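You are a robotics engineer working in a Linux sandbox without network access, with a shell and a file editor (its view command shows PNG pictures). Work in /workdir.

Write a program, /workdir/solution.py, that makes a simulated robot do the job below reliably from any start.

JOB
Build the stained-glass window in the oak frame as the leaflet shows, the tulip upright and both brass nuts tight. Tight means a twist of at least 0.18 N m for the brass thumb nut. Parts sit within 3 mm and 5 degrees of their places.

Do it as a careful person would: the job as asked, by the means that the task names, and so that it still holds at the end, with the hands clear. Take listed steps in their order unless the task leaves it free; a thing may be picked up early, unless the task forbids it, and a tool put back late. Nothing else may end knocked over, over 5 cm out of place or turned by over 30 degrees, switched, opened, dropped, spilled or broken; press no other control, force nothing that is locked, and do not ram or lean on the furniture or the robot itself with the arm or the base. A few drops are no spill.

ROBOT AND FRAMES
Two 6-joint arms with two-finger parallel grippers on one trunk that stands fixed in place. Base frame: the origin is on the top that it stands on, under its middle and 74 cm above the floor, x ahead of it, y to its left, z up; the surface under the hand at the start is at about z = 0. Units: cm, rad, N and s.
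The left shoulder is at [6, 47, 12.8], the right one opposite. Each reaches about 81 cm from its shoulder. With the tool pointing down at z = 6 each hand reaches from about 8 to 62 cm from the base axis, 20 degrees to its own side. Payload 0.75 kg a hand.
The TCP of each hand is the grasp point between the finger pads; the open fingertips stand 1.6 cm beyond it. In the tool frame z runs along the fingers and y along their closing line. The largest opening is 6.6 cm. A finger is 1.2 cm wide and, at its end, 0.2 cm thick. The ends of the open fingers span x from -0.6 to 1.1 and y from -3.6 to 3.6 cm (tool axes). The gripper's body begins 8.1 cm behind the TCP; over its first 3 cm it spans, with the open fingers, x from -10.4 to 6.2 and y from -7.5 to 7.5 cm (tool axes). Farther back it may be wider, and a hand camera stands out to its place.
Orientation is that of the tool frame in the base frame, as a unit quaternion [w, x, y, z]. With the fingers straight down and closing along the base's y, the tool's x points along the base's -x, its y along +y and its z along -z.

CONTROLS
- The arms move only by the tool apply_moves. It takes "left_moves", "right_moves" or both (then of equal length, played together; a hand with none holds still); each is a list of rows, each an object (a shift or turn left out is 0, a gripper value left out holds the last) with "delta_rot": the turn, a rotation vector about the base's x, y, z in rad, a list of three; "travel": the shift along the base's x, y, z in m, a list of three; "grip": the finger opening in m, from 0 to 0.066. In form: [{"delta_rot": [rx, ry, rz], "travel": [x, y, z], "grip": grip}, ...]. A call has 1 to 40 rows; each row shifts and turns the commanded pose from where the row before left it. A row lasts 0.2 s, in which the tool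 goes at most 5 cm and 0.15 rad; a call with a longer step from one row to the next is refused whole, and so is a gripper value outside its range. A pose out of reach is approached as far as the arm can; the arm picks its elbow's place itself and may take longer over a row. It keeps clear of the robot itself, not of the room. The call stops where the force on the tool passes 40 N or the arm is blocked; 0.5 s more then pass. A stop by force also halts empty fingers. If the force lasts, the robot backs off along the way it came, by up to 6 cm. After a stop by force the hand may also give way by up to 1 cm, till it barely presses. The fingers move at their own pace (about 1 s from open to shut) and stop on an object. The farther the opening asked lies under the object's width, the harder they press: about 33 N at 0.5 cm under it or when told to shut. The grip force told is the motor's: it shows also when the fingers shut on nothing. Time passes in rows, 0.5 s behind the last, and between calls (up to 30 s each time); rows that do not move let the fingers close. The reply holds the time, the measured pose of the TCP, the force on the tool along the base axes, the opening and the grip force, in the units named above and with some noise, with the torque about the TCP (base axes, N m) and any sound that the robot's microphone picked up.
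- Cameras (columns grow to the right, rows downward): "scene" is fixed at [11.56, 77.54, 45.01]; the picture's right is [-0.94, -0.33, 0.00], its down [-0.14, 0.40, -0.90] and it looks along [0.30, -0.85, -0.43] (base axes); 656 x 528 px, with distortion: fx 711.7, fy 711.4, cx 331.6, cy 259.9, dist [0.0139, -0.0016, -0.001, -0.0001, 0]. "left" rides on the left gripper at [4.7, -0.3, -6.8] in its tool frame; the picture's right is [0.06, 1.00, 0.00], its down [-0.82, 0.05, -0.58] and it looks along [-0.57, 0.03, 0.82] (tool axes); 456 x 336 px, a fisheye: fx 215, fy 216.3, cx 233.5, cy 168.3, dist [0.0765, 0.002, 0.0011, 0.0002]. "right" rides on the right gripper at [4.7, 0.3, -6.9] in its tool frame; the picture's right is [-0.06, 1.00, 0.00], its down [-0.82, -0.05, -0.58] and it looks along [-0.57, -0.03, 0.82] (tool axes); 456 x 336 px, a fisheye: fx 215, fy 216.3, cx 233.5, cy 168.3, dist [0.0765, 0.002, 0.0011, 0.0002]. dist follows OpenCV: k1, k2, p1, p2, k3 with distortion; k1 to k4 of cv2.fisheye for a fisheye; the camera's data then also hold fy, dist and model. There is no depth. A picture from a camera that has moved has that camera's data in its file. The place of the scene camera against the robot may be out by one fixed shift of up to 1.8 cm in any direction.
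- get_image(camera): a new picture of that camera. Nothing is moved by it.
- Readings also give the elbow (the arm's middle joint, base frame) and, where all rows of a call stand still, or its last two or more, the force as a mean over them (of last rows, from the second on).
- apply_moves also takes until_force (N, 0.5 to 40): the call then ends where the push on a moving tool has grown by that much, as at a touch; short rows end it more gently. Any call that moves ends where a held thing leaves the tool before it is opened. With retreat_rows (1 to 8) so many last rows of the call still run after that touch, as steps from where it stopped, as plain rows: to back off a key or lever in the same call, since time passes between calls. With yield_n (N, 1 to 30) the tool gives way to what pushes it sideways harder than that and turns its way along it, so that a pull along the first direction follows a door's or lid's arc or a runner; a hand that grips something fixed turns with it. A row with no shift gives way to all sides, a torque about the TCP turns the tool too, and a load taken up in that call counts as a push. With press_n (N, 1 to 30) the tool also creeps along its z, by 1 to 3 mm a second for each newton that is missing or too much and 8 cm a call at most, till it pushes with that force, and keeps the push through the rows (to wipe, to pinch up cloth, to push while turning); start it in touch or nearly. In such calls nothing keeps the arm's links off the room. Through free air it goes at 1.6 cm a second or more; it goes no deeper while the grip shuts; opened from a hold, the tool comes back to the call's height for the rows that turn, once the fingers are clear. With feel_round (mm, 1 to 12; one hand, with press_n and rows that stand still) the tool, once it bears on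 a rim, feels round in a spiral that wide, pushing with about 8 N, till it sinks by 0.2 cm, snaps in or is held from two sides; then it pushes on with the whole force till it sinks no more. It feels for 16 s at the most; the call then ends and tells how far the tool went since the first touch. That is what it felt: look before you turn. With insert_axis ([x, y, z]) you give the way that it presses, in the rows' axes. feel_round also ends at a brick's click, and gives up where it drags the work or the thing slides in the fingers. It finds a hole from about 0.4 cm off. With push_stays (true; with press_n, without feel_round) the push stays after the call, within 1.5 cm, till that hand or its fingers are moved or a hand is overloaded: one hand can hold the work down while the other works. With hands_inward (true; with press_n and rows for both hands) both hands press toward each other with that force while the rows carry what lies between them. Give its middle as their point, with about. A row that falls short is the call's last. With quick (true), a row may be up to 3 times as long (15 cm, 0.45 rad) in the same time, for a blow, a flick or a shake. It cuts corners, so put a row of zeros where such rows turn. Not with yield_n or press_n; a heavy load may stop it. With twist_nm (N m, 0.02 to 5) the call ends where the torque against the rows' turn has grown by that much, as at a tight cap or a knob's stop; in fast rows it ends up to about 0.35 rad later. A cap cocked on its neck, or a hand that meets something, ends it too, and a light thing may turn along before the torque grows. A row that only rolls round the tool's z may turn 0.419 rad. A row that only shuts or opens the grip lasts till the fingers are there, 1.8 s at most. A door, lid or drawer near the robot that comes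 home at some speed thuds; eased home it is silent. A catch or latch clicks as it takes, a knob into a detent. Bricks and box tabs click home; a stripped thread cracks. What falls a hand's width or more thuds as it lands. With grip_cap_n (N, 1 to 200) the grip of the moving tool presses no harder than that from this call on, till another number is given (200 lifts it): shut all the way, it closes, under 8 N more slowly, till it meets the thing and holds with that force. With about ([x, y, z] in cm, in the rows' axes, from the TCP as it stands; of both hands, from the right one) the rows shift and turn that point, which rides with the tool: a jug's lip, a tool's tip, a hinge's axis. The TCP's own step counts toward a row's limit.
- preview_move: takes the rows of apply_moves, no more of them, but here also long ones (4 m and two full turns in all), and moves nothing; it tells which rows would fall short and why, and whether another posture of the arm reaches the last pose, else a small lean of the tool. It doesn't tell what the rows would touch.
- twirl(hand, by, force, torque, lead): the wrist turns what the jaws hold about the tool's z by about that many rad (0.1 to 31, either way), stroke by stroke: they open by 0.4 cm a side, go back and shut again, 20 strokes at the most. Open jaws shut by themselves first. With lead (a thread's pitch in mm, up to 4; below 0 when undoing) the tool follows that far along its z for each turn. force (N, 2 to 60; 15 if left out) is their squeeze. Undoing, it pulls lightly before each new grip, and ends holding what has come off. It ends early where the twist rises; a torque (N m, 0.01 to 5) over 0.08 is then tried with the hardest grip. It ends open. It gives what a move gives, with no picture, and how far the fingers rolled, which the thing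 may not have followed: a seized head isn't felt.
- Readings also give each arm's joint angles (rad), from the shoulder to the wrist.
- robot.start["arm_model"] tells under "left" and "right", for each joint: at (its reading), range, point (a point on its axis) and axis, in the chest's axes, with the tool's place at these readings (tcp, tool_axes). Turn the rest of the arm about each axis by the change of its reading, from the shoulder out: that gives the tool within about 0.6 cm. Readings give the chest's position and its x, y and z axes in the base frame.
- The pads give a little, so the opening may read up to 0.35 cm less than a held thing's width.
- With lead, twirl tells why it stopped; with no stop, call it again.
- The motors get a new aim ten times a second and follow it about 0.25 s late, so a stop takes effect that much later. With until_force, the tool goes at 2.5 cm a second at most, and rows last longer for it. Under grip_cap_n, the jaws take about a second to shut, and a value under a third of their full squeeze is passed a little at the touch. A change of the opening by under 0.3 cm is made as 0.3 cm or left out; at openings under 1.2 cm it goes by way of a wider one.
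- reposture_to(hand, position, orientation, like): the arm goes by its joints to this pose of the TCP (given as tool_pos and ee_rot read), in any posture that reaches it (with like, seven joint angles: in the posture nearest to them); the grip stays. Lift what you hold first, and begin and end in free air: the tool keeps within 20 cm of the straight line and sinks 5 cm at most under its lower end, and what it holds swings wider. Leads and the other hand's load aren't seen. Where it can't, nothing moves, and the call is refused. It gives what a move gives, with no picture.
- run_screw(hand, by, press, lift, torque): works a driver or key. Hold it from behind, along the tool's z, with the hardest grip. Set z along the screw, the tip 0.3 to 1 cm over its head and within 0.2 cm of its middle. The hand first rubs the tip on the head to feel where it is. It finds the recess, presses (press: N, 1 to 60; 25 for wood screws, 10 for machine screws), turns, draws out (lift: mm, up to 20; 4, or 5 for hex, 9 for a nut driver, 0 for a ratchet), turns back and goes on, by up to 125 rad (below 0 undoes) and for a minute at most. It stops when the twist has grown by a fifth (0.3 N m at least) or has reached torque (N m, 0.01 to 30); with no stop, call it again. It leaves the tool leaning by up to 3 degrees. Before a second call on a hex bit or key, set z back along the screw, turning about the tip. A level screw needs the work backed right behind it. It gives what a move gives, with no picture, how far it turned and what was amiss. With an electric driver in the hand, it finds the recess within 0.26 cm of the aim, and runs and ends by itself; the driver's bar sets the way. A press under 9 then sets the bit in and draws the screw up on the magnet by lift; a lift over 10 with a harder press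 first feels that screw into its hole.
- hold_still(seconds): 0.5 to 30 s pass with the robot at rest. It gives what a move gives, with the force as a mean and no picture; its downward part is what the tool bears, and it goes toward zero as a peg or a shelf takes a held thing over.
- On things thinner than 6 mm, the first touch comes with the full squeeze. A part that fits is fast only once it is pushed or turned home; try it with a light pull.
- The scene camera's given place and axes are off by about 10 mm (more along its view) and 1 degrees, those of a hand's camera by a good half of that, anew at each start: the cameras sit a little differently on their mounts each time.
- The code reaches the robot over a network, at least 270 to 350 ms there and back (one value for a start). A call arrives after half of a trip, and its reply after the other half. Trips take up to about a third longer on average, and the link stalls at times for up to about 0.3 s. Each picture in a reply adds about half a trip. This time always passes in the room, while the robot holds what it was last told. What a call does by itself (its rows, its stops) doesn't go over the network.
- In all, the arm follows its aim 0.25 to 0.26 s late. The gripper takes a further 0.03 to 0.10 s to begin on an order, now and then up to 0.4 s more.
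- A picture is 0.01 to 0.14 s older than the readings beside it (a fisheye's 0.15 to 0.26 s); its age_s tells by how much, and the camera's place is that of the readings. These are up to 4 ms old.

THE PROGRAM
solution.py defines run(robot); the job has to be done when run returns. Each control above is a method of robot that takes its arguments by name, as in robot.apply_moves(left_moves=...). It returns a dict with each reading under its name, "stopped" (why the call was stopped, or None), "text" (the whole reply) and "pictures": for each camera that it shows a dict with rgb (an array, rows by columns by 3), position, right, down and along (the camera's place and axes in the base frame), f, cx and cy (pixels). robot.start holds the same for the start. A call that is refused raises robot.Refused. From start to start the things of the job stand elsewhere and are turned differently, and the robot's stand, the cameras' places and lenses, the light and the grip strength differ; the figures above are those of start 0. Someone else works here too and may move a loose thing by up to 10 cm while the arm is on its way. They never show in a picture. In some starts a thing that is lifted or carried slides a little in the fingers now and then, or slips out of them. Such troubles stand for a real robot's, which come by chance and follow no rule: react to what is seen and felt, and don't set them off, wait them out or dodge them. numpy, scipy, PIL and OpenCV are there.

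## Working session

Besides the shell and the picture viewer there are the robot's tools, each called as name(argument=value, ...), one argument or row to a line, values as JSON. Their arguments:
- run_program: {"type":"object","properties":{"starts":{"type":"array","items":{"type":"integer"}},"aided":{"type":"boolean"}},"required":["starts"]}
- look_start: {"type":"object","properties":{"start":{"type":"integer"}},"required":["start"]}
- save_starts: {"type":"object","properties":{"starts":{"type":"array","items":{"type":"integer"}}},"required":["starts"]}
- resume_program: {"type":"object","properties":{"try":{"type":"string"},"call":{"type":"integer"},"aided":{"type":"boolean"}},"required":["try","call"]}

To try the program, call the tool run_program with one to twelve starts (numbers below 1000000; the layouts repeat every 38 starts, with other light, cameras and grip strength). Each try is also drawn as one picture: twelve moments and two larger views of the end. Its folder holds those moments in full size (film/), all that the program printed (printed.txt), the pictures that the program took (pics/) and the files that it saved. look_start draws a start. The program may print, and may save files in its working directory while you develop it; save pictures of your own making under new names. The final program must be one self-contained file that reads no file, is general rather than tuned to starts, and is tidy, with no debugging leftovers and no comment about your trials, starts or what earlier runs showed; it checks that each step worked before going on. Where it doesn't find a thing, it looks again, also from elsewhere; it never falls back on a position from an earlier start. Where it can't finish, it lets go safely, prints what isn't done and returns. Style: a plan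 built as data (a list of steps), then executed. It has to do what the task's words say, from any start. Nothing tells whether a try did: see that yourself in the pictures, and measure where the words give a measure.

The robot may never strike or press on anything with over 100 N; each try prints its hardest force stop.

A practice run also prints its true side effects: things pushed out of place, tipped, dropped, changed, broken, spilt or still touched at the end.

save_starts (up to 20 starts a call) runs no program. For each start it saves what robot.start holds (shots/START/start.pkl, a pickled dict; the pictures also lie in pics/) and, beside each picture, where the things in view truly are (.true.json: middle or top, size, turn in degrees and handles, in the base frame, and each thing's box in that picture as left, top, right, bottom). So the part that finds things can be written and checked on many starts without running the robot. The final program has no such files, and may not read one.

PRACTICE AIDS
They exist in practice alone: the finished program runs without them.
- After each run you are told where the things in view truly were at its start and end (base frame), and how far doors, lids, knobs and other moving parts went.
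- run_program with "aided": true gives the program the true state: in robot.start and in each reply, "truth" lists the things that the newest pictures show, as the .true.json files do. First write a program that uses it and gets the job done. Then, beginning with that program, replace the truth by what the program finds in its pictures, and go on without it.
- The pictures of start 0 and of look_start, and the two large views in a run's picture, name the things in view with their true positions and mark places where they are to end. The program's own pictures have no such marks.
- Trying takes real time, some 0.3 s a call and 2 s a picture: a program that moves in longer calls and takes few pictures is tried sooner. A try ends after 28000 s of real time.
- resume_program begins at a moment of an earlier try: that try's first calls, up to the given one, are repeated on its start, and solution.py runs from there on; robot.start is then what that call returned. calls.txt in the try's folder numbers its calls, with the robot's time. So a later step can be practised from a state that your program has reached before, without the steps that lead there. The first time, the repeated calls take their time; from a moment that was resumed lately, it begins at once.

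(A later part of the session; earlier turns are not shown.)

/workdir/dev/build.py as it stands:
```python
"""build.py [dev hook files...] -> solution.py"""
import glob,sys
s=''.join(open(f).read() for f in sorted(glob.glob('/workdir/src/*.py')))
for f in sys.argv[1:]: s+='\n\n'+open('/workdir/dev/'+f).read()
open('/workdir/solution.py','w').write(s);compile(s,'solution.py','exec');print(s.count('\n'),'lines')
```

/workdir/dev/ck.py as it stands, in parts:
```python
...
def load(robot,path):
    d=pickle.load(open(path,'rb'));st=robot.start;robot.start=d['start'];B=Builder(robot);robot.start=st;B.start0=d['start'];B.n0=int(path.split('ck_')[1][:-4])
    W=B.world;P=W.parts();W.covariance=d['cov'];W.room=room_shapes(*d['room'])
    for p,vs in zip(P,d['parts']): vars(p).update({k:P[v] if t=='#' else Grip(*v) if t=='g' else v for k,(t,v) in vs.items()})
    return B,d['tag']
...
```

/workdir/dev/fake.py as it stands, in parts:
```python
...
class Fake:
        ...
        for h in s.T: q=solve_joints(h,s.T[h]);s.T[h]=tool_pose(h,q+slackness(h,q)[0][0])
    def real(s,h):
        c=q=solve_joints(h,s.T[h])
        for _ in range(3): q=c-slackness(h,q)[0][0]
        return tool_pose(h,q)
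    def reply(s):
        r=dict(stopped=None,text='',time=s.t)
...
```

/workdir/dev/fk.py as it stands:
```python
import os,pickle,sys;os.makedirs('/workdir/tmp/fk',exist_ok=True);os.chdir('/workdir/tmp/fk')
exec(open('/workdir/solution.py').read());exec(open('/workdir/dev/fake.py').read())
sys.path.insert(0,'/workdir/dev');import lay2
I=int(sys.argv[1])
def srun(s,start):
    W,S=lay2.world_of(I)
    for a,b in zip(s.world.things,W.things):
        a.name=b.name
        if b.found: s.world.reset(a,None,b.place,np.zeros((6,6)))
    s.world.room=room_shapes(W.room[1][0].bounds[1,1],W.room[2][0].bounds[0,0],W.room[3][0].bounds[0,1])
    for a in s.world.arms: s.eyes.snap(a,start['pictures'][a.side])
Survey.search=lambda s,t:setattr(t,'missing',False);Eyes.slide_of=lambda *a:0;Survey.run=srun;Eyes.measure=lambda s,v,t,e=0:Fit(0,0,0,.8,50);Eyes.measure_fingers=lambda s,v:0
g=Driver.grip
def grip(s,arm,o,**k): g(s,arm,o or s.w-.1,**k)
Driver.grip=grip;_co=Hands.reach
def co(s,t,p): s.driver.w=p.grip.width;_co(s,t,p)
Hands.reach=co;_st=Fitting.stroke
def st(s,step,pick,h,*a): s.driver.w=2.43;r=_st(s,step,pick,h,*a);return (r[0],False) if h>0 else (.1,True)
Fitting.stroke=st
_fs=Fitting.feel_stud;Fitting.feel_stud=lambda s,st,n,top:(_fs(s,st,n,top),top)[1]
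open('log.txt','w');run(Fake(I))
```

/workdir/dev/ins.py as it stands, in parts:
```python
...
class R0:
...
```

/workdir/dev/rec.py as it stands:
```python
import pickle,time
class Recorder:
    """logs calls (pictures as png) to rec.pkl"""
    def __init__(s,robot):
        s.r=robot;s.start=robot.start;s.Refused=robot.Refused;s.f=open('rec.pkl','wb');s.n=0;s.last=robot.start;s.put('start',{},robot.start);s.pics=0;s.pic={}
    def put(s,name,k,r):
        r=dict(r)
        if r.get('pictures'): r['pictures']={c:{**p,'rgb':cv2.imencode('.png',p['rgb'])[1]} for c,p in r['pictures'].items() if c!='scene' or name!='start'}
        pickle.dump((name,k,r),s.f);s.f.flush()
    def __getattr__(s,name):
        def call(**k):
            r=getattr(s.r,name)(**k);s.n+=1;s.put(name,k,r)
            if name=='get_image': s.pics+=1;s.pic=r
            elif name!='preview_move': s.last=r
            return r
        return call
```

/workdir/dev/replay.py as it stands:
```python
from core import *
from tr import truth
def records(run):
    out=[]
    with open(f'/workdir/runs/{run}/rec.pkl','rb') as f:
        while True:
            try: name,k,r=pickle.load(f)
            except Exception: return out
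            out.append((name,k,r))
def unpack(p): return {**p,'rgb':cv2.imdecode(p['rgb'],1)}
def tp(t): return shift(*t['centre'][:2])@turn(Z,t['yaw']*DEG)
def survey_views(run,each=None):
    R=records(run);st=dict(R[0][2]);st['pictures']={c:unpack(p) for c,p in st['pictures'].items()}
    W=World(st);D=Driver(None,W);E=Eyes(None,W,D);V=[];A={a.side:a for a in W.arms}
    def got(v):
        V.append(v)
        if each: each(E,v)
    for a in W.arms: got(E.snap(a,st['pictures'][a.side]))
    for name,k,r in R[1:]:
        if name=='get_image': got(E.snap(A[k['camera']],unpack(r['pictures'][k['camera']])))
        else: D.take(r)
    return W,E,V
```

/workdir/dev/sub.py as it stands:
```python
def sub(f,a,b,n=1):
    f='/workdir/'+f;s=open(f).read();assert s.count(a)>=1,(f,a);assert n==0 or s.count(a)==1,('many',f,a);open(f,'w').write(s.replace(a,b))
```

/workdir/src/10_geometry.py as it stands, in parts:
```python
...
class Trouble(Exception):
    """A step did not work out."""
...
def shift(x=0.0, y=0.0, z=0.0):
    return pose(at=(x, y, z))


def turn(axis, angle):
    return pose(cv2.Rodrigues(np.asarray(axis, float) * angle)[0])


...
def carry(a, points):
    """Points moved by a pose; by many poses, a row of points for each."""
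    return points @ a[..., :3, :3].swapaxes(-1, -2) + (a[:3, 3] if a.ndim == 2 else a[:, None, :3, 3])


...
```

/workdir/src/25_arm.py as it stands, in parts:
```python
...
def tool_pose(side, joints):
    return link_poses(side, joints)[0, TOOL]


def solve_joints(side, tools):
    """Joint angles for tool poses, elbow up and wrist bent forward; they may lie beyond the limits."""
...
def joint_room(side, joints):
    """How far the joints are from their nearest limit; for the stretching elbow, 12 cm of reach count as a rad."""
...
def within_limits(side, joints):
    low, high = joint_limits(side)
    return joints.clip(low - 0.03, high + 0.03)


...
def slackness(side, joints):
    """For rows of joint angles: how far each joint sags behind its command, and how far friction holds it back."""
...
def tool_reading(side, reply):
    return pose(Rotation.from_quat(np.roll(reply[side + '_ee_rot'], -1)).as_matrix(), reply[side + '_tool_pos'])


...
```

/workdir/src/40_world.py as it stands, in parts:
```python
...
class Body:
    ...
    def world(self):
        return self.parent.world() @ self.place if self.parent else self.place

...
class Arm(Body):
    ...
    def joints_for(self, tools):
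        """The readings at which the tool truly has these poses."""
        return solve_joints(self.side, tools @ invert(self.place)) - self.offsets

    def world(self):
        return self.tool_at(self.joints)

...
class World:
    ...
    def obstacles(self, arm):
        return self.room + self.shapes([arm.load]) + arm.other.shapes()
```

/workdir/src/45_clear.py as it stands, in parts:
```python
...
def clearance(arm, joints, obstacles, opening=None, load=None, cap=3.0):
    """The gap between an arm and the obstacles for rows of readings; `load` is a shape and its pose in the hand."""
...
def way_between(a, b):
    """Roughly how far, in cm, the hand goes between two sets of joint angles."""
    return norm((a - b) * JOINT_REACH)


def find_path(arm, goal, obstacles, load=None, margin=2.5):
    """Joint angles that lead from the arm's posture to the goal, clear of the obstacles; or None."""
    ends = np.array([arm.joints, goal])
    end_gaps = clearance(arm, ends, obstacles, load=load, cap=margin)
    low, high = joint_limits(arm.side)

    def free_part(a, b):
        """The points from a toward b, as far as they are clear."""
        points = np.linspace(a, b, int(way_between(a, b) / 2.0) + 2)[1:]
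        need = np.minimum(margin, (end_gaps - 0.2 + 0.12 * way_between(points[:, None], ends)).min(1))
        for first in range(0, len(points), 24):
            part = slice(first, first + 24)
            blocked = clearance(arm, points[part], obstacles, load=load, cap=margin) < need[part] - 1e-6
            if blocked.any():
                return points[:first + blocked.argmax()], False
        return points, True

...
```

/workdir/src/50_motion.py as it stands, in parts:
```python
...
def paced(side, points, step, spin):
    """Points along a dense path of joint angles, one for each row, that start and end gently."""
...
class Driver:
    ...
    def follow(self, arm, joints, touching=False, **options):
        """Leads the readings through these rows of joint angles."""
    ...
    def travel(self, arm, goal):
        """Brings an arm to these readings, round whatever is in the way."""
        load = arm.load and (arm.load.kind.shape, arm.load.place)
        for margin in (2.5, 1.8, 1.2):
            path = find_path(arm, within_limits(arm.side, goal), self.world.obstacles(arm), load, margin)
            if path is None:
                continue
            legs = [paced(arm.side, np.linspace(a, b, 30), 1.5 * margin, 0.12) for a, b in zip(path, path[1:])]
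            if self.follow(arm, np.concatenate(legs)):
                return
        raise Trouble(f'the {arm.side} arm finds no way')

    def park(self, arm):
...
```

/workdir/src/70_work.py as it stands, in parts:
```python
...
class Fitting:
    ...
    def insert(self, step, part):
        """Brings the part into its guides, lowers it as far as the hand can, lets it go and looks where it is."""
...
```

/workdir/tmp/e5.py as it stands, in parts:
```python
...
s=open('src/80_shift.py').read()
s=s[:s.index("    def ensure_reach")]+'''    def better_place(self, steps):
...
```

```bash
cd /workdir && python3 - <<'E'
import sys;sys.path.insert(0,'dev')
from sub import sub
sub('dev/fake.py',"""    def real(s,h):
        c=q=solve_joints(h,s.T[h])
        for _ in range(3): q=c-slackness(h,q)[0][0]
        return tool_pose(h,q)
""","""        s.q={h:solve_joints(h,tool_reading(h,s.start)) for h in s.T}
    def real(s,h): return tool_pose(h,s.q[h])
    def step(s,h):
        c=solve_joints(h,s.T[h]);(sag,),(f,)=slackness(h,c-slackness(h,c)[0][0]);s.q[h]=s.q[h].clip(c-sag-f,c-sag+f)
""")
sub('dev/fake.py',"s.t+=.2\n","s.t+=.2;s.step(h)\n")
E
cp -r tmp/fk tmp/fk_old 2>/dev/null; sed -i "s#os.makedirs('/workdir/tmp/fk',exist_ok=True);os.chdir('/workdir/tmp/fk')#_d='/workdir/tmp/fk'+sys.argv[1];os.makedirs(_d,exist_ok=True);os.chdir(_d)#" dev/fk.py
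(timeout 400 python3 dev/fk.py 25 & timeout 400 python3 dev/fk.py 37; wait) | cut -c1-600;  grep -n "DRAG\|dragged\|TROUBLE\|Error" -A1 tmp/fk{25,37}/log.txt | cut -c1-200 | head -50
```

```text
done 0 t=31 cpu=85 ['0@13:the right arm finds no way', '0@13:the right arm finds no way', '0@13:the right arm finds no way', '0@13:the right arm finds no way', '0@13:the right arm finds no way', '0@13:the right arm finds no way', '0@13:the right arm finds no way', '0@13:the right arm finds no way']
done 14 t=1917 cpu=112 []
tmp/fk25/log.txt:4: DRAG 0 [50.6 -4.3] [10.3  -0.6   5.95] [48.46 -6.23]
tmp/fk25/log.txt-5-  pic 0 r 
--
tmp/fk25/log.txt:11: dragged 13 [48.47 -6.23] [-0.97 -0.24]
tmp/fk25/log.txt-12-  reach 14 long strip [ 45.27 -23.5   10.  ] right w 1.2 open 3.2 cost 0.91 askew [0. 0. 0.] misses 0
--
tmp/fk37/log.txt:4: DRAG 0 [13.1  0. ] [10.9   0.    5.95] [15.13 -2.2 ]
tmp/fk37/log.txt-5-  pic 0 r 
--
tmp/fk37/log.txt:11: dragged 13 [15.13 -2.2 ] [ 0.3  -0.96]
tmp/fk37/log.txt:12: DRAG 13 [15.13 -2.2 ] [-10.3    0.6    5.95] [16.39 -1.9 ]
tmp/fk37/log.txt:13:TROUBLE 13 the right arm finds no way
tmp/fk37/log.txt-14-CK 13 (0, 'trouble') t=31 cpu=38
tmp/fk37/log.txt:15: DRAG 13 [15.13 -2.2 ] [-10.3    0.6    5.95] [16.39 -1.9 ]
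tmp/fk37/log.txt:16:TROUBLE 13 the right arm finds no way
tmp/fk37/log.txt-17-CK 13 (0, 'trouble') t=31 cpu=43
tmp/fk37/log.txt:18: DRAG 13 [15.13 -2.2 ] [-10.3    0.6    5.95] [16.39 -1.9 ]
tmp/fk37/log.txt:19:TROUBLE 13 the right arm finds no way
tmp/fk37/log.txt-20-CK 13 (0, 'trouble') t=31 cpu=47
tmp/fk37/log.txt:21: DRAG 13 [15.13 -2.2 ] [-10.3    0.6    5.95] [16.39 -1.9 ]
tmp/fk37/log.txt:22:TROUBLE 13 the right arm finds no way
tmp/fk37/log.txt-23-CK 13 (0, 'trouble') t=31 cpu=51
tmp/fk37/log.txt:24: DRAG 13 [15.13 -2.2 ] [-10.3    0.6    5.95] [16.39 -1.9 ]
tmp/fk37/log.txt:25:TROUBLE 13 the right arm finds no way
tmp/fk37/log.txt-26-CK 13 (0, 'trouble') t=31 cpu=55
tmp/fk37/log.txt:27: DRAG 13 [15.13 -2.2 ] [-10.3    0.6    5.95] [16.39 -1.9 ]
tmp/fk37/log.txt:28:TROUBLE 13 the right arm finds no way
tmp/fk37/log.txt-29-CK 13 (0, 'trouble') t=31 cpu=60
tmp/fk37/log.txt:30: DRAG 13 [15.13 -2.2 ] [-10.3    0.6    5.95] [16.39 -1.9 ]
tmp/fk37/log.txt:31:TROUBLE 13 the right arm finds no way
tmp/fk37/log.txt-32-CK 13 (0, 'trouble') t=31 cpu=64
tmp/fk37/log.txt:33: DRAG 13 [15.13 -2.2 ] [-10.3    0.6    5.95] [16.39 -1.9 ]
tmp/fk37/log.txt:34:TROUBLE 13 the right arm finds no way
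tmp/fk37/log.txt-35-CK 13 (0, 'trouble') t=31 cpu=69
tmp/fk37/log.txt:36: DRAG 13 [15.13 -2.2 ] [-10.3    0.6    5.95] [16.39 -1.9 ]
tmp/fk37/log.txt:37:TROUBLE 13 the right arm finds no way
tmp/fk37/log.txt-38-CK 13 (0, 'trouble') t=31 cpu=73
tmp/fk37/log.txt:39: DRAG 13 [15.13 -2.2 ] [-10.3    0.6    5.95] [16.39 -1.9 ]
tmp/fk37/log.txt:40:TROUBLE 13 the right arm finds no way
tmp/fk37/log.txt-41-CK 13 (0, 'trouble') t=31 cpu=79
```

```bash
cd /workdir && cat > tmp/t2.py <<'E'
import sys;sys.path.insert(0,'/workdir/dev')
from ins import *
B,_=load(R0(None),'/workdir/tmp/fk37/ck_13.pkl');W=B.world;arm=W.arms[1]
print(arm.joints,arm.world()[:3,3],arm.world()[:3,2],arm.world()[:3,0],joint_room(arm.side,arm.joints),arm.opening)
O=W.obstacles(arm)
for i,o in enumerate(O):
    g=clearance(arm,arm.joints[None],[o])[0]
    if g<3: print(i,o[0].half,carry(o[1],o[0].middle),g)
goal=solve_joints(arm.side, shift(30, -42, 33) @ turn(Z, 0.3) @ turn(Y, np.pi - 0.3));print(goal)
for m in (2.5,1.8,1.2,.6):
    t=time.time();p=find_path(arm,goal,O,None,m);print(m,p and len(p),time.time()-t)
tool=arm.world()
for way in (-tool[:3,2],Z):
    print(clearance(arm,np.array([arm.joints_for(shift(*way*d)@tool) for d in range(0,14)]),O),joint_room(arm.side,np.array([arm.joints_for(shift(*way*d)@tool) for d in range(0,14)])))
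E
python3 tmp/t2.py
```

```text
[ 0.75 -0.05  2.46  1.5   0.9  -2.26] [ 18.75 -13.76  10.81] [-0.26  0.83 -0.5 ] [ 0.15 -0.48 -0.87] 0.33844397945912075 4.3
7 [13.5   4.8  10.95] [15.13 -2.2  10.95] 1.0151702165603638
[ 0.18 -0.52  1.74  0.04  1.62 -0.12]
2.5 None 0.7472622394561768
1.8 None 0.69649338722229
1.2 None 0.5519754886627197
0.6 5 0.03676724433898926
[1.02 0.97 0.99 1.47 2.17 2.89 3.   3.   3.   3.   3.   3.   3.   3.  ] [0.34 0.33 0.33 0.32 0.32 0.32 0.32 0.32 0.32 0.33 0.33 0.34 0.35 0.36]
[1.02 1.02 1.03 1.02 1.02 1.03 1.02 1.02 1.03 0.98 1.   1.   1.59 1.74] [0.34 0.35 0.36 0.38 0.39 0.41 0.43 0.45 0.47 0.49 0.51 0.53 0.56 0.56]
```

```bash
cd /workdir && python3 - <<'E'
import sys;sys.path.insert(0,'dev')
from sub import sub
sub('src/45_clear.py',"(end_gaps - 0.2 + 0.12 * way_between(points[:, None], ends)).min(1))","(end_gaps - 0.2 + 0.02 * margin ** 2 * way_between(points[:, None], ends)).min(1))")
sub('src/45_clear.py','''    """Joint angles that lead from the arm's posture to the goal, clear of the obstacles; or None."""''','''    """Joint angles that lead from the arm's posture to the goal, or None; only near its ends the way may pass closer."""''')
sub('src/50_motion.py',"""        for margin in (2.5, 1.8, 1.2):
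            path = find_path(arm, within_limits(arm.side, goal), self.world.obstacles(arm), load, margin)
            if path is None:
                continue
            legs = [paced(arm.side, np.linspace(a, b, 30), 1.5 * margin, 0.12) for a, b in zip(path, path[1:])]
            if self.follow(arm, np.concatenate(legs)):
                return
        raise Trouble(f'the {arm.side} arm finds no way')
""","""        for pace in (1.5, 0.8):
            for margin in (2.5, 1.8, 1.2, 0.7):
                path = find_path(arm, within_limits(arm.side, goal), self.world.obstacles(arm), load, margin)
                if path:
                    break
            else:
                raise Trouble(f'the {arm.side} arm finds no way')
            legs = [paced(arm.side, np.linspace(a, b, 30), pace * margin, 0.12) for a, b in zip(path, path[1:])]
            if self.follow(arm, np.concatenate(legs)):
                return
        raise Trouble(f'the {arm.side} arm is stopped on its way')
""")
E
python3 dev/build.py rec.py ck.py h_6.py; (timeout 500 python3 dev/fk.py 37 & timeout 500 python3 dev/fk.py 4; wait) | cut -c1-600;  grep -n "DRAG\|dragged\|TROUBLE\|Error" tmp/fk{4,37}/log.txt | cut -c1-200 | head -30; grep "  see" tmp/fk37/log.txt | head -20; grep stroke tmp/fk4/log.txt | head -20
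```

```text
2602 lines
done 14 t=1484 cpu=88 []
done 14 t=1644 cpu=101 []
tmp/fk37/log.txt:4: DRAG 0 [13.1  0. ] [10.9   0.    5.95] [15.13 -2.2 ]
tmp/fk37/log.txt:11: dragged 13 [15.13 -2.2 ] [ 0.3  -0.96]
tmp/fk37/log.txt:12: DRAG 13 [15.13 -2.2 ] [-10.3    0.6    5.95] [16.39 -1.9 ]
tmp/fk37/log.txt:18: dragged 26 [16.39 -1.89] [ 0.17 -0.98]
  see 40 left True 21.65 [-0.63  0.58  0.52]
  see 66 left True 17.83 [-0.38  0.9   0.21]
  see 92 left True 16.81 [-0.13  0.96  0.27]
  see 137 left True 21.38 [-0.26  0.93  0.25]
  see 185 left True 15.26 [-0.19  0.94  0.28]
  see 214 left True 16.37 [-0.03  0.9   0.43]
  see 242 left True 20.37 [-0.43  0.88  0.18]
  see 271 left True 17.83 [-0.39  0.87  0.32]
  see 298 left True 16.84 [-0.26  0.94  0.22]
  see 343 left True 14.81 [-0.39  0.89  0.25]
  see 387 left True 16.18 [-0.3   0.91  0.28]
  see 416 left True 14.72 [-0.12  0.91  0.4 ]
  see 443 left True 14.35 [-0.6   0.78  0.2 ]
  see 594 left True 14.88 [-0.44  0.88  0.2 ]
  stroke 424 right lean 0 h 0.6 turned 180.0 False asked 180.0 [2.33, None, 2.33, ''] []
  stroke 428 right lean 0 h 0.55 turned 180.0 False asked 180.0 [2.33, None, 2.33, ''] []
  stroke 433 right lean 0 h 0.5 turned 180.0 False asked 180.0 [2.33, None, 2.33, ''] []
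  stroke 437 right lean 0 h 0.45 turned 180.0 False asked 180.0 [2.33, None, 2.33, ''] []
  stroke 441 right lean 0 h 0.4 turned 180.0 False asked 180.0 [2.33, None, 2.33, ''] []
  stroke 446 right lean 0 h 0.35 turned 180.0 False asked 180.0 [2.33, None, 2.33, ''] []
  stroke 450 right lean 0 h 0.3 turned 180.0 False asked 180.0 [2.33, None, 2.33, ''] []
  stroke 454 right lean 0 h 0.25 turned 180.0 False asked 180.0 [2.33, None, 2.33, ''] []
  stroke 459 right lean 0 h 0.2 turned 180.0 False asked 180.0 [2.33, None, 2.33, ''] []
  stroke 463 right lean 0 h 0.15 turned 180.0 False asked 180.0 [2.33, None, 2.33, ''] []
  stroke 467 right lean 0 h 0.1 turned 180.0 False asked 180.0 [2.33, None, 2.33, ''] []
  stroke 472 right lean 0 h 0.05 turned 180.0 False asked 180.0 [2.33, None, 2.33, ''] []
  stroke 476 right lean 0 h 0.0 turned 39.99 False asked 40.0 [2.33, None, 2.33, ''] []
  stroke 480 right lean 0 h 0 turned 5.73 True asked 40.0 [2.33, None, 2.33, ''] []
  stroke 485 right lean 0 h 0 turned 5.73 True asked 40.0 [2.33, None, 2.33, ''] []
  stroke 489 right lean 0 h 0 turned 5.73 True asked 40.0 [2.33, None, 2.33, ''] []
  stroke 532 left lean 0 h 0.6 turned 180.0 False asked 180.0 [2.33, None, 2.33, ''] []
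  stroke 536 left lean 0 h 0.55 turned 180.0 False asked 180.0 [2.33, None, 2.33, ''] []
  stroke 541 left lean 0 h 0.5 turned 179.99 False asked 180.0 [2.33, None, 2.33, ''] []
  stroke 545 left lean 0 h 0.45 turned 179.99 False asked 180.0 [2.33, None, 2.33, ''] []
```

```bash
cd /workdir && rm -rf src_old8 && cp -r src src_old8
python3 dev/build.py rec.py ck.py h_6.py; df -h /workdir | tail -1; free -m | head -2
```

```text
2602 lines
/dev/vda        252G  6.9G   75G   9% /
               total        used        free      shared  buff/cache   available
Mem:            3984         345        3028          13         859        3639
```

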